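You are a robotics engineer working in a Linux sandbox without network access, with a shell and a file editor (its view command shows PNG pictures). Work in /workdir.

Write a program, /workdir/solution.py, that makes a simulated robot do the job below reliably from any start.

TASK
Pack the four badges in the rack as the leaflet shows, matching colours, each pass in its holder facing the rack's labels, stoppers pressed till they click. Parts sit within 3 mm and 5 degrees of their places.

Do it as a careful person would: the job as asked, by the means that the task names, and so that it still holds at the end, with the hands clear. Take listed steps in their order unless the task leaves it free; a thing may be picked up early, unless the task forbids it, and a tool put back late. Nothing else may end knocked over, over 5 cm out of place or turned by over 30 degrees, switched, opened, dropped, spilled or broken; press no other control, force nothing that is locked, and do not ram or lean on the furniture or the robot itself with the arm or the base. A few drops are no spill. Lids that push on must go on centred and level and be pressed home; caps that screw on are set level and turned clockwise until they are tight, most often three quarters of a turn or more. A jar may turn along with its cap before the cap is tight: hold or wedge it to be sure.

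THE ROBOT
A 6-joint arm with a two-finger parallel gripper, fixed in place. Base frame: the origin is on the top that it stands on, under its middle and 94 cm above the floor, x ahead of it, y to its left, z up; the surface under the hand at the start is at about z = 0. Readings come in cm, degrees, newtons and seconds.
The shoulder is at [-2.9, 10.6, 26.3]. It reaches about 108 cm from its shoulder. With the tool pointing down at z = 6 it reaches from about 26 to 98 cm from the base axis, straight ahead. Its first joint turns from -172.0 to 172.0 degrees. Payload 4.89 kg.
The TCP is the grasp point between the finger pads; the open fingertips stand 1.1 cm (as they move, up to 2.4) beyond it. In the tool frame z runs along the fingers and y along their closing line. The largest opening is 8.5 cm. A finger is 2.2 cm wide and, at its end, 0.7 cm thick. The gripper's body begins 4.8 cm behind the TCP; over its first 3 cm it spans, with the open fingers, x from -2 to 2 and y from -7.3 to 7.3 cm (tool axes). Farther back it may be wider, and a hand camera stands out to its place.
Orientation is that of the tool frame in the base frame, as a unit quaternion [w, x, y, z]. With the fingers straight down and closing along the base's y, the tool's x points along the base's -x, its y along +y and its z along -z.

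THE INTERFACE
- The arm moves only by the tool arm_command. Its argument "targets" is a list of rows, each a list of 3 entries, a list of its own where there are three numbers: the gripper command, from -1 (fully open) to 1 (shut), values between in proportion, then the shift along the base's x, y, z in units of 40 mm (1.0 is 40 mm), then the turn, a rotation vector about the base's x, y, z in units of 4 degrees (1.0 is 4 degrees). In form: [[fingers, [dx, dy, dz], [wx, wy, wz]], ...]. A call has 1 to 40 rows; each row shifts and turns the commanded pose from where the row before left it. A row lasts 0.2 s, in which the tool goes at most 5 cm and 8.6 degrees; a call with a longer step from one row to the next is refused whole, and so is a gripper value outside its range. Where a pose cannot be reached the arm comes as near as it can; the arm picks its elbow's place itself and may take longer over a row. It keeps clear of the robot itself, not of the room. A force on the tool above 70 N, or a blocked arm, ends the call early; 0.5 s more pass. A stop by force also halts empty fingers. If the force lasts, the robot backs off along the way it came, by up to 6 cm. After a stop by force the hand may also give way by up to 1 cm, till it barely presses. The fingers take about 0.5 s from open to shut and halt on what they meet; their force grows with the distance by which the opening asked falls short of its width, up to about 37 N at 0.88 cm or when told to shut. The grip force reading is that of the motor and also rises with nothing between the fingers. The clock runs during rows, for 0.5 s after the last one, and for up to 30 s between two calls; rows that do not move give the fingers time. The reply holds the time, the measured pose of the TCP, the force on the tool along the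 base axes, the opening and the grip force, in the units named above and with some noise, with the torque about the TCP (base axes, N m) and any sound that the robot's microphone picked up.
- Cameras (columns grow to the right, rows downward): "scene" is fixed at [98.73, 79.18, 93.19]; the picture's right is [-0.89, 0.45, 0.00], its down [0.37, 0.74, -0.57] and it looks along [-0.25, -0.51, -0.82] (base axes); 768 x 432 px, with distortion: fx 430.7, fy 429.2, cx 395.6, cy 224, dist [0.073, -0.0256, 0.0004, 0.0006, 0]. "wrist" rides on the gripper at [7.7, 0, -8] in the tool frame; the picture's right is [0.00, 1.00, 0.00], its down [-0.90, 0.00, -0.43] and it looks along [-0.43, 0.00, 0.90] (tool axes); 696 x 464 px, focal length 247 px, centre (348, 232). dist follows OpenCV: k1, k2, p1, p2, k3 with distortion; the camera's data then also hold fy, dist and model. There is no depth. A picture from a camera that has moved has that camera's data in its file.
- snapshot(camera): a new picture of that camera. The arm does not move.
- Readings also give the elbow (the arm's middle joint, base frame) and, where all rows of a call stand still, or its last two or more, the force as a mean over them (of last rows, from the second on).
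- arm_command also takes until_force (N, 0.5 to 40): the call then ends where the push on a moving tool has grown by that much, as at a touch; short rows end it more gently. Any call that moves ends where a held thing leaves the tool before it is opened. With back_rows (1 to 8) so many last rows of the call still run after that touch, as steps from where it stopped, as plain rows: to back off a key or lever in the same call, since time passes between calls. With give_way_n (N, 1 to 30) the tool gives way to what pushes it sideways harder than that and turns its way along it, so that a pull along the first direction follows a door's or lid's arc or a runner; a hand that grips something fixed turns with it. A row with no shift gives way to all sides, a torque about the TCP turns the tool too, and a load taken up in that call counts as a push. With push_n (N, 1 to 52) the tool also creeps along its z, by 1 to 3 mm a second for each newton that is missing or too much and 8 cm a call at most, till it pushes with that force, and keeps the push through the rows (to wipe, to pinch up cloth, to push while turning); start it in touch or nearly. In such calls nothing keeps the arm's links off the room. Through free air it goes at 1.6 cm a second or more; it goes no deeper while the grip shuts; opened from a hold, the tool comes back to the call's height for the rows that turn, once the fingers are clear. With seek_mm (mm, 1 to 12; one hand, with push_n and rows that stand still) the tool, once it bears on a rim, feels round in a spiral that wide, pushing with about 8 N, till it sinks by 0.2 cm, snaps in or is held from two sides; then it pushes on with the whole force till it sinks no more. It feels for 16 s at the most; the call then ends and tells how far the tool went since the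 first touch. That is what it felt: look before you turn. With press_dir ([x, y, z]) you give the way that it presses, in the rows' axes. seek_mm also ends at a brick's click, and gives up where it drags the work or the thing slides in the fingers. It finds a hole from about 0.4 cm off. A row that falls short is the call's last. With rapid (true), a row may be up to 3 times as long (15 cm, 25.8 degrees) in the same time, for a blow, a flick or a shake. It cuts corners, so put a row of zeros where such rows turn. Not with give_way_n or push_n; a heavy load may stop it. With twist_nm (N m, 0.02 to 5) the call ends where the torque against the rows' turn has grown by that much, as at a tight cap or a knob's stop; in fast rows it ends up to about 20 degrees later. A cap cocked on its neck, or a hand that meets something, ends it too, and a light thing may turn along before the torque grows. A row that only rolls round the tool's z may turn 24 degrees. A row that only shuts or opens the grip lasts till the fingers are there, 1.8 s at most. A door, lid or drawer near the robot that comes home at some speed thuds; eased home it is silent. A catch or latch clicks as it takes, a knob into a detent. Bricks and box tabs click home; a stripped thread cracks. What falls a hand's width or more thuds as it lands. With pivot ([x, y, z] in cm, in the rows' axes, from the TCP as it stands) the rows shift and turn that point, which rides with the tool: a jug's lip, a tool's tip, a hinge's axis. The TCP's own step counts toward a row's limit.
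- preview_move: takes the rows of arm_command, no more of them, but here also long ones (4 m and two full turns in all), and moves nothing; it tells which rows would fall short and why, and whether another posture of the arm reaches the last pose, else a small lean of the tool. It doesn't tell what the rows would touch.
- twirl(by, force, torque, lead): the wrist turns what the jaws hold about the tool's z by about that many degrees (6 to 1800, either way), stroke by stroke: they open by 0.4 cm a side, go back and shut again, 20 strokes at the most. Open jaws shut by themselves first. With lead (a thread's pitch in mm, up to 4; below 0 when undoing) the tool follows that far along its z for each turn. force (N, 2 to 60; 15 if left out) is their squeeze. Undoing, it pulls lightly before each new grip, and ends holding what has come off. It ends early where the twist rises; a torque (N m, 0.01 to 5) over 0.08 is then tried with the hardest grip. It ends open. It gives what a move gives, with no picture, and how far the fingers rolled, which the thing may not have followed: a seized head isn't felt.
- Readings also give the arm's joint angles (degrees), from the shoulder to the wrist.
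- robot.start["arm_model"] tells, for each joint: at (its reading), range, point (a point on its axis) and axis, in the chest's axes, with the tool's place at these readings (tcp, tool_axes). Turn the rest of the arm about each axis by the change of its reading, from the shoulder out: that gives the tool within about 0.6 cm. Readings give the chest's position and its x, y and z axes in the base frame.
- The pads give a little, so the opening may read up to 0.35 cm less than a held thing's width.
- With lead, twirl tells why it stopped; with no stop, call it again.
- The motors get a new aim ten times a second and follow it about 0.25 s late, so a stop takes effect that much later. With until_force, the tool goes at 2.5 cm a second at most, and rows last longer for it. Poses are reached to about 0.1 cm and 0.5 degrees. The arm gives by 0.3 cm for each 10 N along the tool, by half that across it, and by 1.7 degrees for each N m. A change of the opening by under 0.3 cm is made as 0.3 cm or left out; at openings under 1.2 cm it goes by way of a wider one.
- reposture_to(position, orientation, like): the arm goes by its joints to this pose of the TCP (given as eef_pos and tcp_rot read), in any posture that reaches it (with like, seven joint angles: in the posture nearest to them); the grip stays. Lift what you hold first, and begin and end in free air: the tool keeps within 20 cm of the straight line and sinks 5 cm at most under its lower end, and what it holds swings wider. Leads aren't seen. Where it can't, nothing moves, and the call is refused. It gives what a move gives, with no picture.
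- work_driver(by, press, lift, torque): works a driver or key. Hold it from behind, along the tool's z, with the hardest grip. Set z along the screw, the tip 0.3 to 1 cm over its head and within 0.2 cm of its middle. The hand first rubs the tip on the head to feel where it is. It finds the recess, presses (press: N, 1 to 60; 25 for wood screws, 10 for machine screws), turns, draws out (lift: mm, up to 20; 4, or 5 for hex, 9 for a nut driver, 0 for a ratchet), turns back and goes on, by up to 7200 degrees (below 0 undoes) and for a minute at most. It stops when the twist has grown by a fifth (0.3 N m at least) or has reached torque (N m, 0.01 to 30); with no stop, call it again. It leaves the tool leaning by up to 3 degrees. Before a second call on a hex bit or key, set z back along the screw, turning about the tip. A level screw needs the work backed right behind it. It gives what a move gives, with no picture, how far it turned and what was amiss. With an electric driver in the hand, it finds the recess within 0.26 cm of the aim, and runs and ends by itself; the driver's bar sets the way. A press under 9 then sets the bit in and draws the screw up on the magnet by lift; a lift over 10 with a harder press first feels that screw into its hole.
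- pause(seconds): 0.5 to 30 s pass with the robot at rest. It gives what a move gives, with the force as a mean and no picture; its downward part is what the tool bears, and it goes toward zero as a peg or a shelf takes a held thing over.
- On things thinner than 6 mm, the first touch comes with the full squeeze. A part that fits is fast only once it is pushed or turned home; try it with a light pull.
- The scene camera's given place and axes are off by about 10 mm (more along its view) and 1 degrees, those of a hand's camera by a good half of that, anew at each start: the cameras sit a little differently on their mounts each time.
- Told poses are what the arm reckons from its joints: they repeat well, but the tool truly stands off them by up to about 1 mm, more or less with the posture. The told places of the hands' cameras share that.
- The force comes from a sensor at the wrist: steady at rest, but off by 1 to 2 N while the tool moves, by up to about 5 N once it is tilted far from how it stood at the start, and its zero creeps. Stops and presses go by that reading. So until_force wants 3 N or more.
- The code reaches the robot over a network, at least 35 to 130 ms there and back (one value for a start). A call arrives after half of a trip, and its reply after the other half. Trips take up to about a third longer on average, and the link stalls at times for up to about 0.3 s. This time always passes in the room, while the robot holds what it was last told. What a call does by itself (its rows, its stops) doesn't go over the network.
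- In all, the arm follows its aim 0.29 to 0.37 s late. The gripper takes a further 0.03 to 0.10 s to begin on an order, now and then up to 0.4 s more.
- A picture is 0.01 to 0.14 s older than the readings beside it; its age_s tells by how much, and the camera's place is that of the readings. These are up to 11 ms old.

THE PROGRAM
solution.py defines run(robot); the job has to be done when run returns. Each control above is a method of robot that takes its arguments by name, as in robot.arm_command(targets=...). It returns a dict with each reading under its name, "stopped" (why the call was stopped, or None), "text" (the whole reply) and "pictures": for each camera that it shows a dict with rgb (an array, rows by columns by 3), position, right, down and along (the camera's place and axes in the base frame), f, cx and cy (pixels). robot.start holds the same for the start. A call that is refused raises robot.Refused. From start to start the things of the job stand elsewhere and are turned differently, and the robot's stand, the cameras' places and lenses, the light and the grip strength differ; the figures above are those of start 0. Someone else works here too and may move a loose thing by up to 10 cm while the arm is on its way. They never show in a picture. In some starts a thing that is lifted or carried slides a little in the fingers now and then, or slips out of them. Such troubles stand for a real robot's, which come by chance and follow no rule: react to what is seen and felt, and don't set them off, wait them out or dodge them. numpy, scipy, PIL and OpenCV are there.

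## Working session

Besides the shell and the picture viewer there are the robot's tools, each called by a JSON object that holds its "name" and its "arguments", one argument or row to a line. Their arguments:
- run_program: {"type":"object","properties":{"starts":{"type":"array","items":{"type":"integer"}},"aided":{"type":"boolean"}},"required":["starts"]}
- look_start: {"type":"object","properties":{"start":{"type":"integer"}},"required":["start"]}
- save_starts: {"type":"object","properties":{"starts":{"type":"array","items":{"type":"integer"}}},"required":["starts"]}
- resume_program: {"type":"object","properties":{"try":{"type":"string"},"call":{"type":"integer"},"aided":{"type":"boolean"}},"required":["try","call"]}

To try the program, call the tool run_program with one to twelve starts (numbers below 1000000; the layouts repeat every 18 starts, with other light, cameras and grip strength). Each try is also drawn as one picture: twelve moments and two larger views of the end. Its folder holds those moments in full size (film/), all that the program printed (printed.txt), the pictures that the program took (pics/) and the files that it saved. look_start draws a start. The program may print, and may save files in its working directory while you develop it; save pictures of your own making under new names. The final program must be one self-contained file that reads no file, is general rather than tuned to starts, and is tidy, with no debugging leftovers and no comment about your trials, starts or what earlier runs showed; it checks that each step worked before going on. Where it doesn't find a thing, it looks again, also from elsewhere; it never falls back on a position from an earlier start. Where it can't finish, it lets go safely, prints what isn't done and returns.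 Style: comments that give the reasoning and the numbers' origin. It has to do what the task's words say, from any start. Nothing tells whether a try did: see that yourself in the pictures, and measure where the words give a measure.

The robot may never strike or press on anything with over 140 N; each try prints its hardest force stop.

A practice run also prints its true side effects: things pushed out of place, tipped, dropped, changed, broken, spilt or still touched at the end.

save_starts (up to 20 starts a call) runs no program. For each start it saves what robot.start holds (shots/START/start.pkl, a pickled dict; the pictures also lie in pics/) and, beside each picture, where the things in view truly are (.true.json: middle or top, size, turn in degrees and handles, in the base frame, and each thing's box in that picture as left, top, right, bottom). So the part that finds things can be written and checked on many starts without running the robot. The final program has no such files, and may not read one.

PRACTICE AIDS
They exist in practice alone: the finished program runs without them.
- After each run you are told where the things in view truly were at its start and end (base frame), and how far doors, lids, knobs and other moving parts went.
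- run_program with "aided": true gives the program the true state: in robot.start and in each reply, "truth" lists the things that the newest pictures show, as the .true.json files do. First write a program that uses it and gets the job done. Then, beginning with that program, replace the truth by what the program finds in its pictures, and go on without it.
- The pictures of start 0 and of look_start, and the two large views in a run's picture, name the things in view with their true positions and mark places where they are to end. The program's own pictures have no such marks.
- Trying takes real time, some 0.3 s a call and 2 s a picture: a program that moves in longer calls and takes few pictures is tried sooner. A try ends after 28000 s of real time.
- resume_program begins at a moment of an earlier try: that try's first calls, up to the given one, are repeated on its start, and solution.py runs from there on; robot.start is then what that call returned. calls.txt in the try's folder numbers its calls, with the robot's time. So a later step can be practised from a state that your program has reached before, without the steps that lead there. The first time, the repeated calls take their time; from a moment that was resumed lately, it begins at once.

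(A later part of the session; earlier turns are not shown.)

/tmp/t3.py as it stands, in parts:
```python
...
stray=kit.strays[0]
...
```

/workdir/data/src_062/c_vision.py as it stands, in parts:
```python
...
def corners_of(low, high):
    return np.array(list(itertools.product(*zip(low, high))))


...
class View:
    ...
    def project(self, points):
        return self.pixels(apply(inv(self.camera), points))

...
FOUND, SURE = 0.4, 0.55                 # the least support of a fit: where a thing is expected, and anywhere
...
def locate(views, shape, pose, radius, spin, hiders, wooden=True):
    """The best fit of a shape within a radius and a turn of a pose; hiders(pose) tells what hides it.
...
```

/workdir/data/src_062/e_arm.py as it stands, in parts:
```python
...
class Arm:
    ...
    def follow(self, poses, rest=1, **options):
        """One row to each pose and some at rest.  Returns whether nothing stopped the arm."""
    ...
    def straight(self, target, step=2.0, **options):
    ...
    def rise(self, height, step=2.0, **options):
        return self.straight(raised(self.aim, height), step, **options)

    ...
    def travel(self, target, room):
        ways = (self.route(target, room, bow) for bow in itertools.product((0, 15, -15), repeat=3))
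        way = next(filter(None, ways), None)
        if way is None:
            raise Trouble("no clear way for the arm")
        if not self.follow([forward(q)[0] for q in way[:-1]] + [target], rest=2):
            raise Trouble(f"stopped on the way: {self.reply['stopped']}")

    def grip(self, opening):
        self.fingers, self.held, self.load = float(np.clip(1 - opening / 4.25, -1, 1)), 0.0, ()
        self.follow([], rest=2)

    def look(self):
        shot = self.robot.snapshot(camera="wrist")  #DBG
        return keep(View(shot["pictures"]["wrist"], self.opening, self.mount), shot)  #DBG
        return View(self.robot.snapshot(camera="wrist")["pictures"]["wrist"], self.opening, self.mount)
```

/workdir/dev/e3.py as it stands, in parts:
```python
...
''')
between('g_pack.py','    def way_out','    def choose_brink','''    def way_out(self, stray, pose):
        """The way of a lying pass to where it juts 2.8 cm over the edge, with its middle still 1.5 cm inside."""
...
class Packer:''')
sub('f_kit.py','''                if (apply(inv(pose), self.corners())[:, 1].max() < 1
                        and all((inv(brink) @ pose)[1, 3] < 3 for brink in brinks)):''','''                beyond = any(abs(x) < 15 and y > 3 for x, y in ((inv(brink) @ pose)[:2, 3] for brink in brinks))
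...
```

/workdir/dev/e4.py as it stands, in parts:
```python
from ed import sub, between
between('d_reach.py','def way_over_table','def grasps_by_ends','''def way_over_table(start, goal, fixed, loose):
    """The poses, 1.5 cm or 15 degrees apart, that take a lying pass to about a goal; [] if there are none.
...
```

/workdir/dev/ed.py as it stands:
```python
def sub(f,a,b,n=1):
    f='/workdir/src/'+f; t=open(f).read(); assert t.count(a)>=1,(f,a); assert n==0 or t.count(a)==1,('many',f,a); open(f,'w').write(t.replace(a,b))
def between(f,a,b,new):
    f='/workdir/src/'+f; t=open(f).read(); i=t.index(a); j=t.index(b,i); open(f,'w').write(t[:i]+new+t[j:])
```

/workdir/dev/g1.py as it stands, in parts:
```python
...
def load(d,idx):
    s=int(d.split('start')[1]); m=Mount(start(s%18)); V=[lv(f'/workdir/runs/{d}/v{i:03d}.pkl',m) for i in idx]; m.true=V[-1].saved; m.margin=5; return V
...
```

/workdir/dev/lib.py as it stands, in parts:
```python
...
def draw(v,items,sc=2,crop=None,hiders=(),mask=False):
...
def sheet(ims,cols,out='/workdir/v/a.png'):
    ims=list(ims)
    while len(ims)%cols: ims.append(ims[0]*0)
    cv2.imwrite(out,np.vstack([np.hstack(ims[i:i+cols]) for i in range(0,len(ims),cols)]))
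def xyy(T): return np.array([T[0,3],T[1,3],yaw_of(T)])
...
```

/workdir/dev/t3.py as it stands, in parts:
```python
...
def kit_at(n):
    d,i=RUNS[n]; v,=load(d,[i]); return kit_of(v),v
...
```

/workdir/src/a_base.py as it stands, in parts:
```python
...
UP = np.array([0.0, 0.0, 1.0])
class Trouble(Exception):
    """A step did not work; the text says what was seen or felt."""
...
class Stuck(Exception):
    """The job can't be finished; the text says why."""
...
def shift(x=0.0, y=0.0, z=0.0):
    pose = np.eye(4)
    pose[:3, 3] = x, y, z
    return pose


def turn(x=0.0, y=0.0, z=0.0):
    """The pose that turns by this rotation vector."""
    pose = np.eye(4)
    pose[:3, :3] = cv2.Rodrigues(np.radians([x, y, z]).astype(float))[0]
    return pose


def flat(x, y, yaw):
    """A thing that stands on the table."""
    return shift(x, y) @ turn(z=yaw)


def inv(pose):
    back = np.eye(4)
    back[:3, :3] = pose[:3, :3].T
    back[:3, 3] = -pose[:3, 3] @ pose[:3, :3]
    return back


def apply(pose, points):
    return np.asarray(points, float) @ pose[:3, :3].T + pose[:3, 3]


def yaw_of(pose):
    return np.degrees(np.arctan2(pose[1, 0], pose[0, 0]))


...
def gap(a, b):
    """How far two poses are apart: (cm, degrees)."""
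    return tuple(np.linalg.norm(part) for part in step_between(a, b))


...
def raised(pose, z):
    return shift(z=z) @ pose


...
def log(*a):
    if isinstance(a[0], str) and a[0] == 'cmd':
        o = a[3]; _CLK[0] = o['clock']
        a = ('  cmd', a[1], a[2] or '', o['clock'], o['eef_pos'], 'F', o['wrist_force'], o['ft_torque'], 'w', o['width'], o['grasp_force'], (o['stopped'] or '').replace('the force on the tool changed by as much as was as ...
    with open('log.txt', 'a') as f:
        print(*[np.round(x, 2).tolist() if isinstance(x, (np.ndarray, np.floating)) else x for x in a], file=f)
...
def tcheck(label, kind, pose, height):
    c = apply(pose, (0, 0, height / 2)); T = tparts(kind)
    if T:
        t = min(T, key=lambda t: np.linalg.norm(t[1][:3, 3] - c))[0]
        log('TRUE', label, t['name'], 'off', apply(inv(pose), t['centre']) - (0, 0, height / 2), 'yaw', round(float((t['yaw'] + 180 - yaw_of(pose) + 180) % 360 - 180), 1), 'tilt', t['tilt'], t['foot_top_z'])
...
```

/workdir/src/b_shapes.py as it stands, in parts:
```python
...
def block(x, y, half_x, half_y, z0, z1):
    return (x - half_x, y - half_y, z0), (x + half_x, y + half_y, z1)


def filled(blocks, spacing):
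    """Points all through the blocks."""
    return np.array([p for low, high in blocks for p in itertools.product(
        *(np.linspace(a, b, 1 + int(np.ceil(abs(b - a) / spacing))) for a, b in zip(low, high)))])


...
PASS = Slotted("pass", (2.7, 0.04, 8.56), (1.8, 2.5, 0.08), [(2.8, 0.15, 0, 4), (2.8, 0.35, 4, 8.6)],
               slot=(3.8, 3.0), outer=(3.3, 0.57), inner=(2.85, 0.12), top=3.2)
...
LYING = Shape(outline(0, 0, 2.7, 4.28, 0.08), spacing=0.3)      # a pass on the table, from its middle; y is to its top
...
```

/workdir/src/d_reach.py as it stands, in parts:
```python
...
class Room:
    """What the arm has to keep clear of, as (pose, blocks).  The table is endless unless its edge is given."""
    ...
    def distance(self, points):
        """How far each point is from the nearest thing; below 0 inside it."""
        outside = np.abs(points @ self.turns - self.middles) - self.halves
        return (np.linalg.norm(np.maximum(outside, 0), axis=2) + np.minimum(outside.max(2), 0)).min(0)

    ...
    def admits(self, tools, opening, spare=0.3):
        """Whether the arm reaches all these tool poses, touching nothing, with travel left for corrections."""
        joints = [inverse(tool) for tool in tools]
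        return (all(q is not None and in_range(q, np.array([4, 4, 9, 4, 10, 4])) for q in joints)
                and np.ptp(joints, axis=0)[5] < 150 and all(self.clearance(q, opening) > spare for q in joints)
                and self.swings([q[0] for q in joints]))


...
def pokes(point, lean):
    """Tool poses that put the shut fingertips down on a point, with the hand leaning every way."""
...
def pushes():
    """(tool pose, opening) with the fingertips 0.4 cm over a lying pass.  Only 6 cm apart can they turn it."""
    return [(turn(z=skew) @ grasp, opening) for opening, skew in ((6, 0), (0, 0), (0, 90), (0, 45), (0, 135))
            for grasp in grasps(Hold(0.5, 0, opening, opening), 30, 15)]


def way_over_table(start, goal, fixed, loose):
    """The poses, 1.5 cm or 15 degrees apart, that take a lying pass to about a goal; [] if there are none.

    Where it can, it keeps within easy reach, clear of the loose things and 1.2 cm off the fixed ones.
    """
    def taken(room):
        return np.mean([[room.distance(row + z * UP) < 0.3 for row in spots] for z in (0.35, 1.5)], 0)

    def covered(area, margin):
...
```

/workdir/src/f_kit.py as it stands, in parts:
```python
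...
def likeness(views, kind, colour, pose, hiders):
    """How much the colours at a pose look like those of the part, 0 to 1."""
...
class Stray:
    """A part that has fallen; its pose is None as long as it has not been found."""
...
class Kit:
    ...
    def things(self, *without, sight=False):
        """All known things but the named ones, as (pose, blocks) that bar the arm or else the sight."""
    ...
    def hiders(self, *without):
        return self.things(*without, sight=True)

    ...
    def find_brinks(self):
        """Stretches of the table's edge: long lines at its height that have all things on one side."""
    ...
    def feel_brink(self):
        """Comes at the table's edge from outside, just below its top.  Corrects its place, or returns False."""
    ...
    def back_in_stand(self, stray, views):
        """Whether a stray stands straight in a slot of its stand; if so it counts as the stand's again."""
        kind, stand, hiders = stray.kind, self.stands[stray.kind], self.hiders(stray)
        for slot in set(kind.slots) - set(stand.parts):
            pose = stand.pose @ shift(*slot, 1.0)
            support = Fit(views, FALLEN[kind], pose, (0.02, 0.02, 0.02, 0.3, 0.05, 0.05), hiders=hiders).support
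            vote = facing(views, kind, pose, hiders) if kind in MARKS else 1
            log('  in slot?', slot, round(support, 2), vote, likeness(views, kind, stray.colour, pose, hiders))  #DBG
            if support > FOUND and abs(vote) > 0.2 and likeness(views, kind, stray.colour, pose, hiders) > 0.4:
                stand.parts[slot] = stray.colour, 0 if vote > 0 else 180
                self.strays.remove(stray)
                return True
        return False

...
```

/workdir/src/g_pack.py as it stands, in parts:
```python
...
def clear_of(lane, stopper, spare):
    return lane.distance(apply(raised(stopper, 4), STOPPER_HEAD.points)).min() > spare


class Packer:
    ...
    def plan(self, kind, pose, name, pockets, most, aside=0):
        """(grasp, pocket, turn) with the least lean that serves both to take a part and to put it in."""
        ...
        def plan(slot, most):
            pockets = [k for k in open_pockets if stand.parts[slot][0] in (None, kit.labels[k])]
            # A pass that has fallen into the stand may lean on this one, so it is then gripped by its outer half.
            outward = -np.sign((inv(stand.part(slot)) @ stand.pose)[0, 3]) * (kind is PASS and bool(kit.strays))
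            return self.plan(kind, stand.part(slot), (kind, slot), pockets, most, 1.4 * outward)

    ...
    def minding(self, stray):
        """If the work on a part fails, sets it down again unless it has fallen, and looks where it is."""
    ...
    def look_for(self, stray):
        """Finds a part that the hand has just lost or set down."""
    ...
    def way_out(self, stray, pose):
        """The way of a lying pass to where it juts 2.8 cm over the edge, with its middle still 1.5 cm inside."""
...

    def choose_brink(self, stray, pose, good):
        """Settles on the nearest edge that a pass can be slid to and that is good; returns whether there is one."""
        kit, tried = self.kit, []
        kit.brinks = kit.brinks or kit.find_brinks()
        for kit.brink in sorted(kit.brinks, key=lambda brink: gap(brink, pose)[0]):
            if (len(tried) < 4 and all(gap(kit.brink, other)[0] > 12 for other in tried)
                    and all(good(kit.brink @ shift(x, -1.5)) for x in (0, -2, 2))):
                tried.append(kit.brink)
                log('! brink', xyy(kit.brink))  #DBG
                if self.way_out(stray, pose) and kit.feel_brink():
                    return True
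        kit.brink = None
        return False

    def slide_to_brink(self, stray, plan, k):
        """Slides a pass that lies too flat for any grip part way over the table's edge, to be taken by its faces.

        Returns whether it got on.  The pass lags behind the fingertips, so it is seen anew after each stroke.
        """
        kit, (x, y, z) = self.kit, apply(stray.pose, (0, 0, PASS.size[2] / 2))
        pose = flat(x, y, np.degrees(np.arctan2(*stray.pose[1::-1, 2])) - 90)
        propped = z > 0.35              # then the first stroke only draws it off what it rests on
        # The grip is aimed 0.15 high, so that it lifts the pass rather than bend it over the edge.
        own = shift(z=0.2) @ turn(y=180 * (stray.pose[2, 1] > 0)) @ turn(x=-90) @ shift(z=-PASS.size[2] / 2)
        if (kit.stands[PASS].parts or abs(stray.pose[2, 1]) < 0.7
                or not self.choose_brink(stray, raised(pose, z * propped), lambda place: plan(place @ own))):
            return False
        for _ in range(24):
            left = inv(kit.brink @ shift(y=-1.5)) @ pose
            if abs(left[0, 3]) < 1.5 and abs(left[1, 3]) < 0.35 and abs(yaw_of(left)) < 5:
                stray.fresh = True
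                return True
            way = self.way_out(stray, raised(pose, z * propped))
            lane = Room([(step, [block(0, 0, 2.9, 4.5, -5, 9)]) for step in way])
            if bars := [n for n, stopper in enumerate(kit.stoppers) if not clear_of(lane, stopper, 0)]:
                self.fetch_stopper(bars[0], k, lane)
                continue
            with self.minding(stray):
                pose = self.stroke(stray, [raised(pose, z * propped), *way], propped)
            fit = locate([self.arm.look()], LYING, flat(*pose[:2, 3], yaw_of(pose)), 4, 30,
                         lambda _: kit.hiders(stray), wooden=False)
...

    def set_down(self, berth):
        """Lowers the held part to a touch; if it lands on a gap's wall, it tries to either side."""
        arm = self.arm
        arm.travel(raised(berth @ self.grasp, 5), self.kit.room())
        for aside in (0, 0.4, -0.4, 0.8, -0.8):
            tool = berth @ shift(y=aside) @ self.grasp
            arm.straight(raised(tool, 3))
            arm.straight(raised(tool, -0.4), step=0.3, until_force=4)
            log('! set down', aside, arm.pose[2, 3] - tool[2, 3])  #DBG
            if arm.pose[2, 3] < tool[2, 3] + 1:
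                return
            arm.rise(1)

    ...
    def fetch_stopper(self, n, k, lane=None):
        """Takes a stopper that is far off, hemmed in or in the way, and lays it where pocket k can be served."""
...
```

```bash
cd /workdir; grep -n "in slot" runs/067*/log.txt | head -12; grep -v "lag" runs/067*/log.txt | awk '/^== stroke/{c++; n=0} c>=1 && c<=3 && n++<10' | cut -c1-190; grep "^! tracked" runs/067*/log.txt | head -4
```

```text
273:  in slot? (3.8, -3.0) 0.41 -1.03 0.6
317:  in slot? (3.8, -3.0) 0.36 0.01 0.47
318:  in slot? (3.8, 3.0) 0.37 -1.03 0.39
319:  in slot? (-3.8, -3.0) 0.31 -0.23 0.55
320:  in slot? (-3.8, 3.0) 0.24 0.93 0.46
== stroke 3 0 lean 0.0
  cmd 2  881.9 [7.43, 62.04, 7.6] F [1.1, 1.4, 0.3] [-0.19, 0.16, 0.0] w 0.0 36.2  
  cmd 27  888.1 [51.56, 33.65, 10.63] F [0.7, 1.4, 0.0] [-0.18, 0.12, 0.03] w 0.0 36.0  
  cmd 26 {'until_force': 4} 893.6 [51.61, 33.61, 4.22] F [0.5, 0.7, 1.8] [-0.13, 0.11, 0.04] w 0.0 36.5 stopped in row 25: touch 
  cmd 4 {'push_n': 8, 'press_dir': [0, 0, -1]} 895.1 [51.64, 33.65, 4.15] F [-1.3, -0.1, 7.8] [-0.12, 0.09, 0.04] w 0.0 36.2  
  cmd 7 {'push_n': 8, 'press_dir': [0, 0, -1]} 897.3 [45.2, 33.79, 2.88] F [0.6, 0.8, 0.4] [-0.11, 0.08, 0.02] w 0.0 36.7  
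  cmd 5  899.0 [45.2, 33.76, 10.77] F [0.9, 1.4, -0.2] [-0.19, 0.14, 0.02] w 0.0 36.2  
look 43 brink [45.2, 33.78, 10.8]
! stroke [45.2, 33.8, -45.9] [0.27, 4.86, -10.43] 0.05
TRUE slid contractor pass off [-4.33, 1.5, 0.38] yaw 12.3 tilt 68 [0.0, 3.3]
== stroke 7 0 lean 0.0
  cmd 2  975.5 [7.5, 62.08, 7.58] F [1.2, 0.8, 0.2] [-0.11, 0.15, 0.01] w 0.0 36.3  
  cmd 27  981.7 [51.6, 33.67, 10.65] F [0.9, 1.3, 0.2] [-0.19, 0.15, 0.03] w 0.0 36.2  
  cmd 25 {'until_force': 4} 987.1 [51.62, 33.66, 4.21] F [0.5, 0.8, 2.3] [-0.17, 0.11, 0.03] w 0.0 36.7 stopped in row 24: touch 
  cmd 4 {'push_n': 8, 'press_dir': [0, 0, -1]} 988.7 [51.64, 33.65, 4.16] F [-0.6, -0.1, 7.7] [-0.13, 0.17, 0.03] w 0.0 36.3  
  cmd 15 {'push_n': 8, 'press_dir': [0, 0, -1]} 992.4 [41.12, 38.0, 2.36] F [4.5, -1.8, 7.5] [-0.25, 0.15, 0.03] w 0.0 36.4  
  cmd 6  994.3 [41.03, 38.04, 10.07] F [1.0, 0.9, 0.6] [-0.13, 0.13, 0.02] w 0.0 36.1  
look 54 track pass [41.02, 38.04, 10.11]
! stroke [41.13, 38.0, -45.28] [2.71, 2.97, 1.2] 0.0
TRUE slid contractor pass off [-7.74, 1.5, 1.29] yaw 0.1 tilt 68 [0.0, 3.3]
== stroke 8 0 lean 0.0
  cmd 2  1077.1 [7.49, 62.03, 7.58] F [0.9, 0.7, -0.4] [-0.11, 0.11, 0.01] w 0.0 36.4  
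  cmd 26  1083.1 [51.66, 33.76, 10.82] F [0.8, 1.3, -0.2] [-0.23, 0.11, 0.0] w 0.0 36.2  
  cmd 26 {'until_force': 4} 1088.8 [51.73, 33.77, 4.28] F [0.4, 0.4, 0.9] [-0.11, 0.12, 0.02] w 0.0 36.1 stopped in row 25: touch 
  cmd 4 {'push_n': 8, 'press_dir': [0, 0, -1]} 1090.2 [51.74, 33.8, 4.19] F [-1.7, -0.6, 9.7] [-0.1, 0.13, 0.03] w 0.0 36.3  
  cmd 17 {'push_n': 8, 'press_dir': [0, 0, -1]} 1094.4 [40.06, 39.03, 2.34] F [3.9, -3.0, 8.0] [-0.1, 0.19, 0.03] w 0.0 35.7  
  cmd 6  1096.3 [39.92, 39.08, 10.03] F [1.6, 0.4, -0.9] [-0.08, 0.22, 0.01] w 0.0 36.2  
look 65 track pass [39.93, 39.09, 10.09]
! stroke [40.07, 39.03, -44.77] [2.94, -2.62, 9.13] 0.0
TRUE slid contractor pass off [-9.99, 1.5, 5.44] yaw -8.4 tilt 68 [0.0, 3.3]
! tracked 6 0.72 [51.62, 33.68, 1.72] z [0.66, 0.64, 0.4] y [-0.27, -0.3, 0.92]
! tracked 10 0.66 [51.6, 33.66, 1.69] z [0.66, 0.64, 0.39] y [-0.27, -0.29, 0.92]
! tracked 0 0 [0,0,0] z [0.66, 0.64, 0.39]
! tracked 6 0.63 [51.73, 33.74, 1.96] z [0.65, 0.64, 0.41] y [-0.22, -0.36, 0.91]
```

```bash
cd /workdir/dev; grep -n "^look" ../runs/067*/log.txt | head -45 | awk '{printf "%s:%s ",$2,$3}'; cat > ta.py <<'E'
from g1 import *
V=load('067_start182',[14,15,16,17,18,19,29,30])
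ims=[]
for v in V:
    c=np.array([54,33.6,1.7])
    u=v.project(c[None])[0]; x,y=int(np.clip(u[0],80,616)),int(np.clip(u[1],80,384))
    ims.append(draw(v,[],2,(x-80,y-80,x+80,y+80)))
sheet(ims,4)
E
python ta.py
```

```text
0:hover 1:gripped 2:over 3:placed 4:hover 5:gripped 6:over 7:placed 8:hover 9:gripped 10:over 11:placed 12:hover 13:gripped 14:track 15:track 16:track 17:track 18:track 19:track 20:setback 21:hover 22:track 23:track 24:track 25:track 26:track 27:track 28:track 29:track 30:track 31:track 32:setback 33:brink 34:brink 35:brink 36:brink 37:brink 38:brink 39:brink 40:brink 41:brink 42:brink 43:brink 44:track 
```

View /workdir/v/a.png

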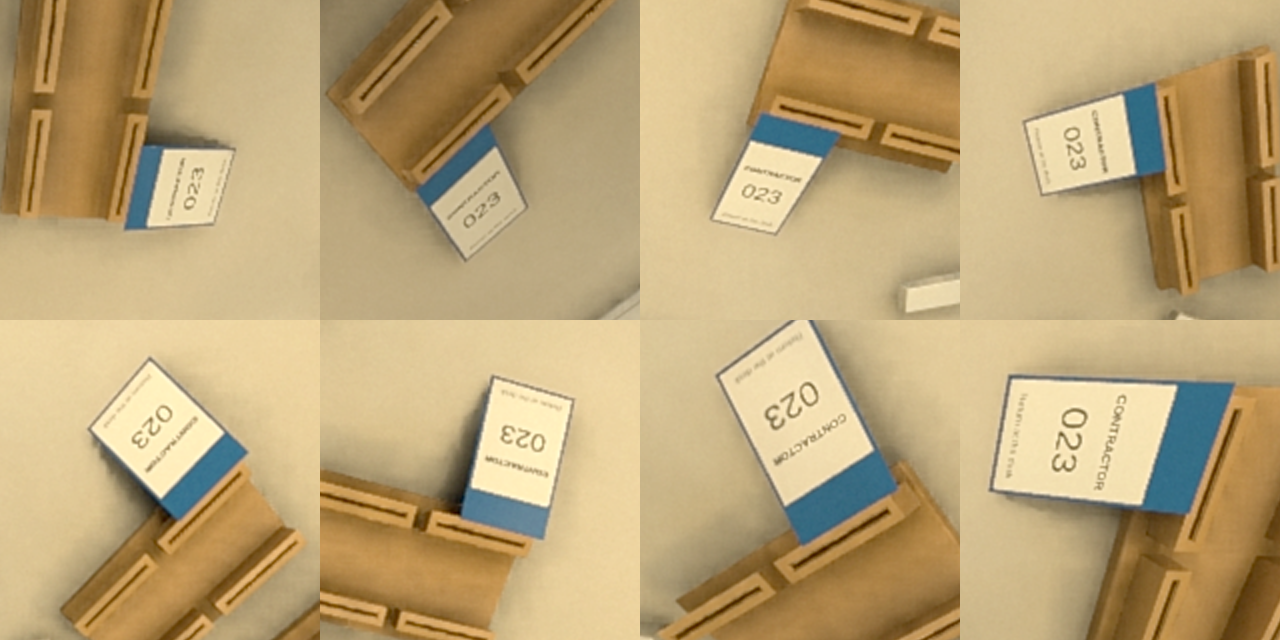

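```bash
cd /workdir; grep -v "lag" runs/067*/log.txt | awk '/^== stroke/{c++; n=0} c>=8 && n++<10' | grep -v "cmd 2 \|^look\|cmd 2[67]  " | cut -c1-170; grep "^! tracked 1" runs/067*/log.txt | tail -6; grep -n "push_n" runs/067*/calls.txt | head -3 | cut -c1-150;  grep -v "lag" runs/066*/log.txt | grep push_n | cut -c1-150 | head -12; ls dev/x*.py; sed -n 1,3p runs/067*/calls.txt | cut -c1-200
```

```text
== stroke 8 0 lean 0.0
  cmd 25 {'until_force': 4} 1580.6 [52.29, 34.07, 4.49] F [1.0, -0.3, 2.6] [-0.06, 0.21, -0.02] w 0.0 36.1 stopped in row 23: touch 
  cmd 4 {'push_n': 8, 'press_dir': [0, 0, -1]} 1582.1 [52.29, 34.07, 4.44] F [1.8, 0.3, 7.2] [-0.04, 0.25, -0.02] w 0.0 36.6  
  cmd 17 {'push_n': 8, 'press_dir': [0, 0, -1]} 1586.2 [38.4, 36.72, 2.36] F [4.7, -2.9, 8.3] [-0.08, 0.23, 0.0] w 0.0 36.9  
  cmd 6  1588.1 [38.22, 36.79, 10.12] F [0.6, 1.2, -0.4] [-0.19, 0.08, -0.03] w 0.0 36.3  
! stroke [38.4, 36.7, -43.43] [4.52, -0.81, -3.68] 0.01
TRUE slid contractor pass off [-6.69, 1.4, 8.08] yaw 3.1 tilt 68 [0.0, 3.3]
== stroke 3 0 lean 0.0
  cmd 25 {'until_force': 4} 1678.7 [52.02, 34.12, 4.46] F [0.8, 0.7, 0.6] [-0.15, 0.17, 0.01] w 0.0 36.2 stopped in row 23: touch 
  cmd 4 {'push_n': 8, 'press_dir': [0, 0, -1]} 1680.2 [52.04, 34.12, 4.36] F [-1.0, 0.1, 8.0] [-0.14, 0.15, 0.0] w 0.0 36.5  
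  cmd 7 {'push_n': 8, 'press_dir': [0, 0, -1]} 1682.3 [45.56, 34.1, 2.8] F [1.3, 0.4, 0.2] [-0.07, 0.17, 0.01] w 0.0 36.2  
  cmd 6  1684.2 [45.62, 34.14, 10.78] F [0.6, 0.1, -0.7] [-0.03, 0.09, 0.0] w 0.0 35.9  
! stroke [45.56, 34.1, -45.03] [-0.57, 3.38, -3.16] 0.02
TRUE slid contractor pass off [-5.11, 0.4, 0.32] yaw 3.2 tilt 83 [0.0, 1.2]
== stroke 8 0 lean 0.0
  cmd 26 {'until_force': 4} 1775.7 [51.31, 33.45, 3.04] F [0.8, 0.7, 1.6] [-0.13, 0.15, 0.0] w 0.0 35.9 stopped in row 26: touch 
  cmd 4 {'push_n': 8, 'press_dir': [0, 0, -1]} 1777.2 [51.33, 33.46, 2.99] F [-0.4, 0.2, 7.7] [-0.17, 0.16, -0.01] w 0.0 35.7  
  cmd 17 {'push_n': 8, 'press_dir': [0, 0, -1]} 1781.3 [39.71, 38.72, 2.35] F [4.2, -2.6, 6.2] [-0.06, 0.22, 0.0] w 0.0 36.1  
  cmd 6  1783.2 [39.65, 38.78, 10.18] F [1.3, 0.7, -0.2] [-0.13, 0.18, -0.02] w 0.0 36.5  
! stroke [39.71, 38.71, -45.28] [-0.28, 2.72, -3.28] 0.0
TRUE slid contractor pass off [-12.04, 0.4, 2.25] yaw 3.6 tilt 83 [0.0, 1.2]
== stroke 3 0 lean 0.0
  cmd 26 {'until_force': 4} 1875.1 [51.1, 33.32, 3.01] F [1.2, 1.2, 1.6] [-0.18, 0.2, 0.03] w 0.0 36.3 stopped in row 25: touch 
  cmd 4 {'push_n': 8, 'press_dir': [0, 0, -1]} 1876.6 [51.11, 33.33, 2.96] F [-0.3, 0.3, 8.0] [-0.18, 0.22, 0.03] w 0.0 36.4  
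  cmd 7 {'push_n': 8, 'press_dir': [0, 0, -1]} 1878.7 [44.68, 33.53, 2.38] F [1.9, 0.7, 2.1] [-0.2, 0.14, 0.0] w 0.0 36.3  
  cmd 5  1880.4 [44.67, 33.4, 10.34] F [0.3, 0.9, -0.6] [-0.15, 0.03, 0.0] w 0.0 36.1  
! stroke [44.69, 33.53, -46.92] [4.48, 0.78, -2.46] 0.46
TRUE slid contractor pass off [0.42, 0.4, 3.37] yaw 1.4 tilt 83 [0.0, 1.1]
== stroke 3 0 lean 0.0
  cmd 25 {'until_force': 4} 1977.8 [50.53, 33.37, 3.01] F [0.7, 0.9, 1.3] [-0.15, 0.1, 0.01] w 0.0 36.4 stopped in row 24: touch 
  cmd 4 {'push_n': 8, 'press_dir': [0, 0, -1]} 1979.3 [50.56, 33.39, 2.96] F [-1.3, 0.4, 7.6] [-0.18, 0.1, 0.02] w 0.0 36.1  
  cmd 7 {'push_n': 8, 'press_dir': [0, 0, -1]} 1981.5 [44.07, 33.73, 2.36] F [3.0, 0.5, 1.3] [-0.15, 0.29, -0.01] w 0.0 36.1  
  cmd 6  1983.3 [44.09, 33.76, 10.32] F [0.8, 0.9, -0.1] [-0.15, 0.11, -0.03] w 0.0 36.1  
! stroke [44.08, 33.73, -48.77] [4.71, 0.96, -2.0] 0.46
TRUE slid contractor pass off [0.47, 0.3, 3.36] yaw 1.8 tilt 83 [0.0, 1.1]
== stroke 8 0 lean 0.0
  cmd 25 {'until_force': 4} 2074.9 [50.97, 33.98, 3.1] F [1.1, 0.7, 0.7] [-0.14, 0.2, -0.02] w 0.0 36.4 stopped in row 23: touch 
  cmd 4 {'push_n': 8, 'press_dir': [0, 0, -1]} 2076.4 [50.97, 33.98, 3.05] F [1.5, 1.4, 7.3] [-0.17, 0.17, -0.02] w 0.0 36.0  
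  cmd 17 {'push_n': 8, 'press_dir': [0, 0, -1]} 2080.5 [39.94, 40.23, 2.36] F [3.6, -3.1, 8.0] [-0.14, 0.09, -0.01] w 0.0 36.4  
  cmd 6  2082.4 [39.81, 40.33, 10.15] F [1.3, 1.1, -1.0] [-0.19, 0.18, -0.03] w 0.0 35.6  
! stroke [39.95, 40.23, -50.57] [0.08, -3.87, -7.34] 0.01
TRUE slid contractor pass off [-10.64, -0.2, 8.66] yaw 6.9 tilt 90 [0.0, 0.1]
! tracked 10 0.64 [51.99, 34.08, 1.88] z [0.66, 0.65, 0.38] y [-0.25, -0.29, 0.92]
! tracked 10 0.56 [51.28, 33.41, 0.69] z [0.7, 0.7, 0.15] y [-0.08, -0.13, 0.99]
! tracked 10 0.53 [51.07, 33.31, 0.82] z [0.72, 0.68, 0.1] y [0.01, -0.16, 0.99]
! tracked 10 0.55 [50.49, 33.36, 0.52] z [0.75, 0.65, 0.12] y [0.12, 0.04, -0.99]
! tracked 10 0.6 [50.94, 33.92, 0.79] z [0.77, 0.63, 0.12] y [-0.07, -0.11, 0.99]
! tracked 10 0.57 [50.02, 33.29, 0.0] z [0.79, 0.62, 0.01] y [-0.02, 0.03, -1.0]
  cmd 4 {'push_n': 8, 'press_dir': [0, 0, -1]} 857.9 [79.0, 54.35, 1.86] F [-1.2, 0.4, 7.5] [-0.22, 0.1, 0.03] w 6.09 1.2  
  cmd 17 {'push_n': 8, 'press_dir': [0, 0, -1]} 862.0 [71.56, 57.64, 1.88] F [1.1, 1.0, 8.4] [-0.22, 0.15, 0.09] w 6.09 2.6  
  cmd 4 {'push_n': 8, 'press_dir': [0, 0, -1]} 882.1 [71.96, 56.57, 1.89] F [-0.9, 0.6, 7.8] [-0.27, 0.18, 0.02] w 6.09 1.3  
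  cmd 17 {'push_n': 8, 'press_dir': [0, 0, -1]} 886.2 [70.44, 59.5, 1.86] F [2.6, -0.8, 8.5] [-0.16, 0.08, 0.02] w 6.12 2.3  
  cmd 4 {'push_n': 8, 'press_dir': [0, 0, -1]} 989.8 [70.73, 59.08, 2.39] F [-0.3, 0.2, 7.9] [-0.17, 0.2, 0.03] w 0.0 34.9  
  cmd 17 {'push_n': 8, 'press_dir': [0, 0, -1]} 993.9 [61.13, 70.53, 2.41] F [4.5, -0.2, 8.2] [-0.08, 0.07, 0.05] w 0.0 35.3  
  cmd 4 {'push_n': 8, 'press_dir': [0, 0, -1]} 1013.8 [63.76, 70.11, 1.89] F [-0.9, -0.1, 8.3] [-0.26, 0.17, 0.04] w 6.12 1.2  
  cmd 17 {'push_n': 8, 'press_dir': [0, 0, -1]} 1017.9 [53.96, 74.57, 1.86] F [2.3, -0.2, 7.1] [-0.21, -0.14, 0.0] w 6.12 2.2  
  cmd 4 {'push_n': 8, 'press_dir': [0, 0, -1]} 1032.3 [55.61, 74.16, 1.89] F [0.8, 0.5, 7.7] [-0.21, 0.13, 0.03] w 6.09 1.4  
  cmd 17 {'push_n': 8, 'press_dir': [0, 0, -1]} 1036.4 [44.26, 78.26, 1.84] F [3.5, 0.8, 7.4] [-0.21, -0.09, 0.04] w 6.09 2.6  
  cmd 4 {'push_n': 8, 'press_dir': [0, 0, -1]} 1050.3 [45.98, 78.07, 1.88] F [-0.1, -0.9, 7.8] [-0.14, 0.13, 0.02] w 6.09 1.9  
  cmd 17 {'push_n': 8, 'press_dir': [0, 0, -1]} 1054.4 [32.78, 73.12, 1.86] F [2.6, 1.9, 6.2] [-0.16, -0.06, 0.04] w 6.09 2.4  
dev/x1.py
dev/x10.py
dev/x10a.py
dev/x11.py
dev/x12.py
dev/x2.py
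dev/x3.py
dev/x4.py
dev/x5.py
dev/x5a.py
dev/x6.py
dev/x7.py
dev/x7a.py
dev/x8.py
dev/x9.py
dev/x9a.py
1 1.5 s arm_command
2 5.2 s arm_command
3 5.3 s snapshot
```

```bash
cd /workdir; grep -n "FOUND *=\|SURE *=\|FOUND, " src/*.py | head -3; for f in runs/0[3-6]*/log.txt; do awk -v f=$f '/^look/{tag=$3" "$4} /in slot\?/{n=NF; s=$(n-2); v=$(n-1); l=$n; if (s>0.33 && l>0.4 && (v>0.2||v<-0.2)) {print f, tag, s, v, l; p=1}} /^TRUE (gripped|tracked)|^! setback the grip/{if(p){print "    ->", substr($0,1,70); p=0}}' $f; done 2>/dev/null | paste - - | cut -c1-170
```

```text
src/c_vision.py:215:FOUND, SURE = 0.4, 0.55                 # the least support of a fit: where a thing is expected, and anywhere
runs/034_start1/log.txt track sleeve 0.58 1 1	    -> TRUE gripped clear badge sleeve off [0.06, -0.01, -0.0] yaw 179.2 tilt
runs/034_start2/log.txt track sleeve 0.45 1 1	    -> TRUE gripped clear badge sleeve off [-0.1, -0.02, -0.0] yaw -179.9 til
runs/034_start2/log.txt track bundle 0.52 -1.57 0.8	    -> TRUE gripped black lanyard bundle off [0.09, 0.16, 0.0] yaw 0.4 tilt 1
runs/034_start4/log.txt track sleeve 0.6 1 1	    -> TRUE gripped clear badge sleeve off [-0.08, -0.01, -0.0] yaw 180.0 til
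runs/034_start4/log.txt track bundle 0.41 -1.63 0.83	    -> TRUE gripped green lanyard bundle off [0.18, 0.15, 0.0] yaw -0.4 tilt 
runs/034_start5/log.txt track sleeve 0.34 1 1	    -> TRUE tracked clear badge sleeve off [0.02, -0.03, 0.0] yaw -79.9 tilt 
runs/034_start6/log.txt track sleeve 0.51 1 1	    -> TRUE gripped clear badge sleeve off [0.03, 0.01, -0.0] yaw -179.8 tilt
runs/035_start1/log.txt track sleeve 0.34 1 0.5	    -> TRUE tracked clear badge sleeve off [0.08, -0.05, 0.03] yaw 177.9 tilt
runs/035_start10/log.txt track sleeve 0.34 1 1	    -> TRUE tracked clear badge sleeve off [0.01, 0.01, -0.15] yaw -1.8 tilt 
runs/035_start7/log.txt track sleeve 0.59 1 1	    -> TRUE gripped clear badge sleeve off [-0.19, 0.05, 0.0] yaw -179.9 tilt
runs/035_start7/log.txt track sleeve 0.34 1 0.5	    -> TRUE tracked clear badge sleeve off [0.11, -0.02, -0.18] yaw 179.8 til
runs/035_start7/log.txt track sleeve 0.36 1 0.5	runs/035_start7/log.txt track sleeve 0.36 1 0.5
    -> TRUE tracked clear badge sleeve off [-0.1, 0.06, 0.12] yaw 0.5 tilt 90	runs/038_start79/log.txt track pass 0.4 -0.77 0.58
    -> TRUE tracked visitor pass off [0.11, -0.1, -0.04] yaw -0.6 tilt 3 [1.0	runs/040_start107/log.txt track bundle 0.56 -1.82 0.78
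    -> TRUE gripped black lanyard bundle off [-0.02, 0.09, 0.0] yaw -0.0 tilt	runs/040_start107/log.txt track pass 0.78 -1.87 0.94
    -> TRUE gripped press pass off [0.05, -0.0, 0.02] yaw 0.4 tilt 0 [1.0, 9.	runs/044_start103/log.txt track sleeve 0.51 1 1
    -> TRUE gripped clear badge sleeve off [0.03, -0.05, -0.0] yaw 179.3 tilt	runs/044_start103/log.txt track bundle 0.35 1.09 0.5
    -> TRUE tracked black lanyard bundle off [-0.03, -0.13, 0.14] yaw 0.8 til	runs/044_start119/log.txt track bundle 0.44 -0.75 0.89
    -> TRUE gripped green lanyard bundle off [-0.03, 0.17, 0.0] yaw -0.0 tilt	runs/052_start123/log.txt track bundle 0.57 -2.14 0.86
    -> TRUE gripped green lanyard bundle off [0.09, 0.07, 0.0] yaw -0.1 tilt 	runs/052_start128/log.txt track pass 0.57 -1.86 0.93
    -> ! setback the grip read 0.24 cm	runs/052_start128/log.txt track pass 0.63 -1.86 0.87
    -> ! setback the grip read 0.24 cm	runs/052_start128/log.txt track pass 0.66 -1.86 0.89
    -> ! setback the grip read 0.24 cm	runs/052_start128/log.txt track pass 0.68 -1.86 0.89
    -> ! setback the grip read 0.24 cm	runs/052_start128/log.txt track pass 0.35 -0.86 0.49
    -> TRUE tracked staff pass off [0.07, 0.09, -0.03] yaw -2.0 tilt 65 [1.0,	runs/055_start144/log.txt track pass 0.87 -1.86 0.99
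    -> TRUE gripped contractor pass off [-0.02, -0.08, 0.02] yaw -0.0 tilt 0 	runs/055_start165/log.txt track bundle 0.62 -2.1 0.79
    -> TRUE gripped black lanyard bundle off [0.11, 0.19, 0.0] yaw 0.2 tilt 1	runs/055_start165/log.txt track bundle 0.62 -1.7 0.79
    -> TRUE gripped black lanyard bundle off [0.13, 0.14, 0.0] yaw 0.2 tilt 1	runs/055_start165/log.txt track bundle 0.66 -1.08 0.93
    -> TRUE gripped green lanyard bundle off [-0.01, 0.15, -0.0] yaw 0.4 tilt	runs/057_start175/log.txt track pass 0.85 -1.85 0.98
    -> TRUE gripped staff pass off [0.02, -0.05, 0.02] yaw 0.4 tilt 0 [1.0, 9	runs/057_start194/log.txt track bundle 0.39 -1.0 0.85
    -> TRUE tracked green lanyard bundle off [0.08, 0.2, -0.02] yaw -1.2 tilt	runs/057_start207/log.txt track bundle 0.68 -2.7 0.86
    -> TRUE gripped black lanyard bundle off [-0.06, 0.11, 0.0] yaw 0.2 tilt 	runs/067_start182/log.txt track pass 0.41 -1.03 0.6
    -> TRUE tracked contractor pass off [-0.04, 0.01, -0.08] yaw 1.2 tilt 68 	
```

```bash
cd /workdir/dev; python - <<'E'
from ed import *
sub('f_kit.py',"likeness(views, kind, stray.colour, pose, hiders) > 0.4:","likeness(views, kind, stray.colour, pose, hiders) > 0.7:")
between('g_pack.py','    def choose_brink(self','    def set_down(','''    def choose_brink(self, stray, pose, good):
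        """Settles on the nearest edge that a pass can be slid to and that is good; returns whether there is one."""
        kit, tried = self.kit, []
        if kit.brink is not None and good(kit.brink @ shift(y=-1.5)) and self.way_out(stray, pose):
            return True
        kit.brinks = kit.brinks or kit.find_brinks()
        for kit.brink in sorted(kit.brinks, key=lambda brink: gap(brink, pose)[0]):
            if (len(tried) < 4 and all(gap(kit.brink, other)[0] > 12 for other in tried)
                    and all(good(kit.brink @ shift(x, -1.5)) for x in (0, -2, 2))):
                tried.append(kit.brink)
                log('! brink', xyy(kit.brink))  #DBG
                if self.way_out(stray, pose) and kit.feel_brink():
                    return True
        kit.brink = None
        return False

    def slide_to_brink(self, stray, plan, k):
        """Slides a pass that lies too flat for any grip part way over the table's edge, to be taken by its faces.

        Returns whether it got on.  The pass lags behind the fingertips, so it is seen anew after each stroke.
        """
        kit, (x, y, z) = self.kit, apply(stray.pose, (0, 0, PASS.size[2] / 2))
        if kit.stands[PASS].parts or abs(stray.pose[2, 1]) < 0.6:
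            return False
        if z > 0.3:
            return self.sweep_off(stray)
        pose = flat(x, y, np.degrees(np.arctan2(*stray.pose[1::-1, 2])) - 90)
        # The grip is aimed 0.15 high, so that it lifts the pass rather than bend it over the edge.
        own = shift(z=0.2) @ turn(y=180 * (stray.pose[2, 1] > 0)) @ turn(x=-90) @ shift(z=-PASS.size[2] / 2)
        if not self.choose_brink(stray, pose, lambda place: plan(place @ own)):
            return False
        for _ in range(24):
            left = inv(kit.brink @ shift(y=-1.5)) @ pose
            if abs(left[0, 3]) < 1.5 and abs(left[1, 3]) < 0.35 and abs(yaw_of(left)) < 5:
                stray.fresh = True
                return True
            way = self.way_out(stray, pose)
            lane = Room([(step, [block(0, 0, 2.9, 4.5, -5, 9)]) for step in way])
            if bars := [n for n, stopper in enumerate(kit.stoppers) if not clear_of(lane, stopper, 0)]:
                self.fetch_stopper(bars[0], k, lane)
                continue
            with self.minding(stray):
                pose = self.stroke(stray, [pose, *way])
            fit = locate([self.arm.look()], LYING, flat(*pose[:2, 3], yaw_of(pose)), 4, 30,
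                         lambda _: kit.hiders(stray), wooden=False)
            log('! stroke', xyy(pose), xyy(inv(pose) @ fit.pose), fit.support); tcheck('slid', 'pass', fit.pose @ own, PASS.size[2])  #DBG
            pose, stray.pose = fit.pose, fit.pose @ own
            if fit.support < SURE:
                break
        self.look_for(stray)
        return True

    def stroke(self, stray, way):
        """Takes a lying pass along a way, for as far as one hold of the fingertips serves; returns where that ends."""
        arm, room = self.arm, self.kit.room(stray)
        for last, (push, opening) in itertools.product(range(min(len(way) - 1, 8), 0, -1), pushes()):
            tools = [pose @ push for pose in way[:last + 1]]
            if ((opening or gap(way[0], way[last])[1] < 5)
                    and room.admits([raised(tools[0], 6), *tools, raised(tools[-1], 8)], opening)):
                break
        else:
            raise Stuck("a pass lies flat where it can't be slid to the table's edge")
        log('== stroke', last, opening, 'lean', np.degrees(np.arccos(-push[2, 2])))  #DBG
        arm.grip(opening)
        arm.travel(raised(tools[0], 6), room)
        if arm.straight(raised(tools[0], -1.2), step=0.3, until_force=4) or gap(arm.pose, tools[0])[0] > 1.2:
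            raise Trouble("the fingertips did not come down on the pass")
        arm.follow([], rest=4, push_n=8, press_dir=[0, 0, -1])
        sunk = arm.aim[2, 3] - tools[0][2, 3]
        arm.follow([raised(between(a, b, t), sunk) for a, b in itertools.pairwise(tools) for t in (0.5, 1)],
                   push_n=8, press_dir=[0, 0, -1])
        reached = arm.pose @ inv(push)
        arm.rise(8)
        return reached

    def sweep_off(self, stray):
        """Sweeps a propped pass off its support, since fingertips on its face would only slide down it.

        They run into its side edge near the raised end, and swing that round.  Returns whether there was room.
        """
        arm, room = self.arm, self.kit.room(stray)
        for way in sweeps(stray.pose, room):
            if room.admits([raised(way[0], 6), *way, raised(way[-1], 8)], 0, 0.1):
                break
        else:
            return False
        log('== sweep', way[0][:3, 3], way[-1][:3, 3], 'lean', np.degrees(np.arccos(-way[0][2, 2])))  #DBG
        with self.minding(stray):
            arm.grip(0)
            arm.travel(raised(way[0], 6), self.kit.room())
            if not arm.straight(way[0], step=0.3, until_force=4):
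                raise Trouble("the fingertips did not get down beside the pass")
            arm.straight(way[-1], step=0.4, until_force=5)
        stray.pose = None
        self.look_for(stray)
        return True

''')
sub('d_reach.py','''def way_over_table(''','''def sweeps(pose, room):
    """Rows of tool poses that take the shut fingertips across a propped pass, 0.25 cm over the table.

    Those come first that cross it far uphill of its middle, and towards free room.
    """
    downhill = pose[:2, 1] * np.sign(pose[2, 1])
    middle = flat(*apply(pose, (0, 0, PASS.size[2] / 2))[:2], np.degrees(np.arctan2(*downhill[::-1])))
    lines = []
    for skew, uphill, side in itertools.product(range(-45, 46, 15), (3.0, 2.3, 1.6, 0.9), (-1, 1)):
        line = middle @ turn(z=skew) @ shift(-uphill, 0, 0.25)
        body = apply(inv(line) @ pose, filled([PASS.body], 0.7))
        behind = np.min(side * body[np.abs(body[:, 0]) < 1.8, 1], initial=0)
        # Pushed 2 cm off its middle, it has turned by about 60 degrees after 8 cm.
        spots = apply(line, [(0, side * (behind + t), 0) for t in np.linspace(-2, 9, 8)])
        ahead = apply(line, filled([block(uphill + 1, side * 6, 2, 3, 0.6, 0.6)], 1))
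        if room.distance(spots + 0.65 * UP).min() > 0.85:
            lines.append((uphill - abs(skew) / 60 + 4 * (room.distance(ahead) > 0.5).mean(), spots))
    for _, spots in sorted(lines, key=lambda line: -line[0]):
        for lean in (0, 15, 30):
            yield from ([shift(*spot - spots[0]) @ tool for spot in spots] for tool in pokes(spots[0], lean))


def way_over_table(''')
E
cat > t9.py <<'E'
from t3 import *
import lib; lib.log=lambda *a:None
rng=np.random.default_rng(0); ims=[]
for n in range(0,18,2):
    k,v=kit_at(n); k.stands[PASS].parts={}; s=Stray(PASS,'blue'); k.strays=[s]; k.packed=[3]*4; res=[]
    im=np.full((420,420,3),255,np.uint8); px=lambda p:np.int32(apply(inv(k.rack),p)[...,:2]*(7,-7)+(210,130))
    for p,bl in k.things('board'):
        for b in bl: cv2.fillConvexPoly(im,cv2.convexHull(px(apply(p,corners_of(*b)))),(90,120,160))
    room=k.room(s)
    for trial in range(4):
        for _ in range(200):
            if trial<2: edge,h=k.rack@shift(rng.uniform(-18,18),0)@turn(z=180*trial)@shift(y=-3.2),1.2
            else: edge,h=k.stands[PASS].pose@turn(z=180*trial)@shift(rng.uniform(-5,5),-3.57),3.2
            L=rng.uniform(7.3,8.3); s.pose=edge@turn(z=rng.uniform(-15,15))@shift(y=-np.sqrt(L*L-h*h))@turn(x=-90+np.degrees(np.arcsin(h/L)))
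            if room.distance(apply(s.pose,filled([block(0,0,2.6,0,0,5)],.7))+0.3*UP).min()>0.2: break
        t0=time.time(); way=next((w for w in sweeps(s.pose,room) if room.admits([raised(w[0], 6), *w, raised(w[-1], 8)], 0, 0.1)),None)
        res.append((way is not None and int(np.degrees(np.arccos(-way[0][2,2]))+.5),round(time.time()-t0,1)))
        col=[(255,0,0),(0,160,0),(0,0,255),(0,0,0)][trial]; cv2.polylines(im,[px(apply(s.pose,[(-2.7,0,0),(2.7,0,0),(2.7,0,8.56),(-2.7,0,8.56)]))],True,col,1)
        if way: a,b=px(np.array([apply(w,(0,0,2.4)) for w in (way[0],way[-1])])); cv2.arrowedLine(im,tuple(a.tolist()),tuple(b.tolist()),col,2)
    print(n,res,flush=True); ims.append(im)
sheet(ims,3)
E
python t9.py
```

```text
0 [(30, 1.0), (False, 6.9), (15, 0.4), (0, 0.1)]
2 [(30, 1.3), (False, 3.6), (15, 0.5), (0, 0.1)]
4 [(30, 1.3), (30, 1.0), (0, 0.1), (0, 0.1)]
6 [(30, 5.3), (30, 4.3), (False, 0.0), (15, 0.3)]
8 [(30, 1.6), (False, 10.0), (False, 0.0), (0, 0.1)]
10 [(30, 1.6), (30, 4.2), (False, 0.0), (0, 0.1)]
12 [(30, 3.7), (30, 0.7), (False, 0.0), (0, 0.1)]
14 [(30, 3.6), (30, 2.4), (0, 0.1), (0, 0.1)]
16 [(30, 0.9), (False, 3.3), (False, 0.0), (0, 0.1)]
```

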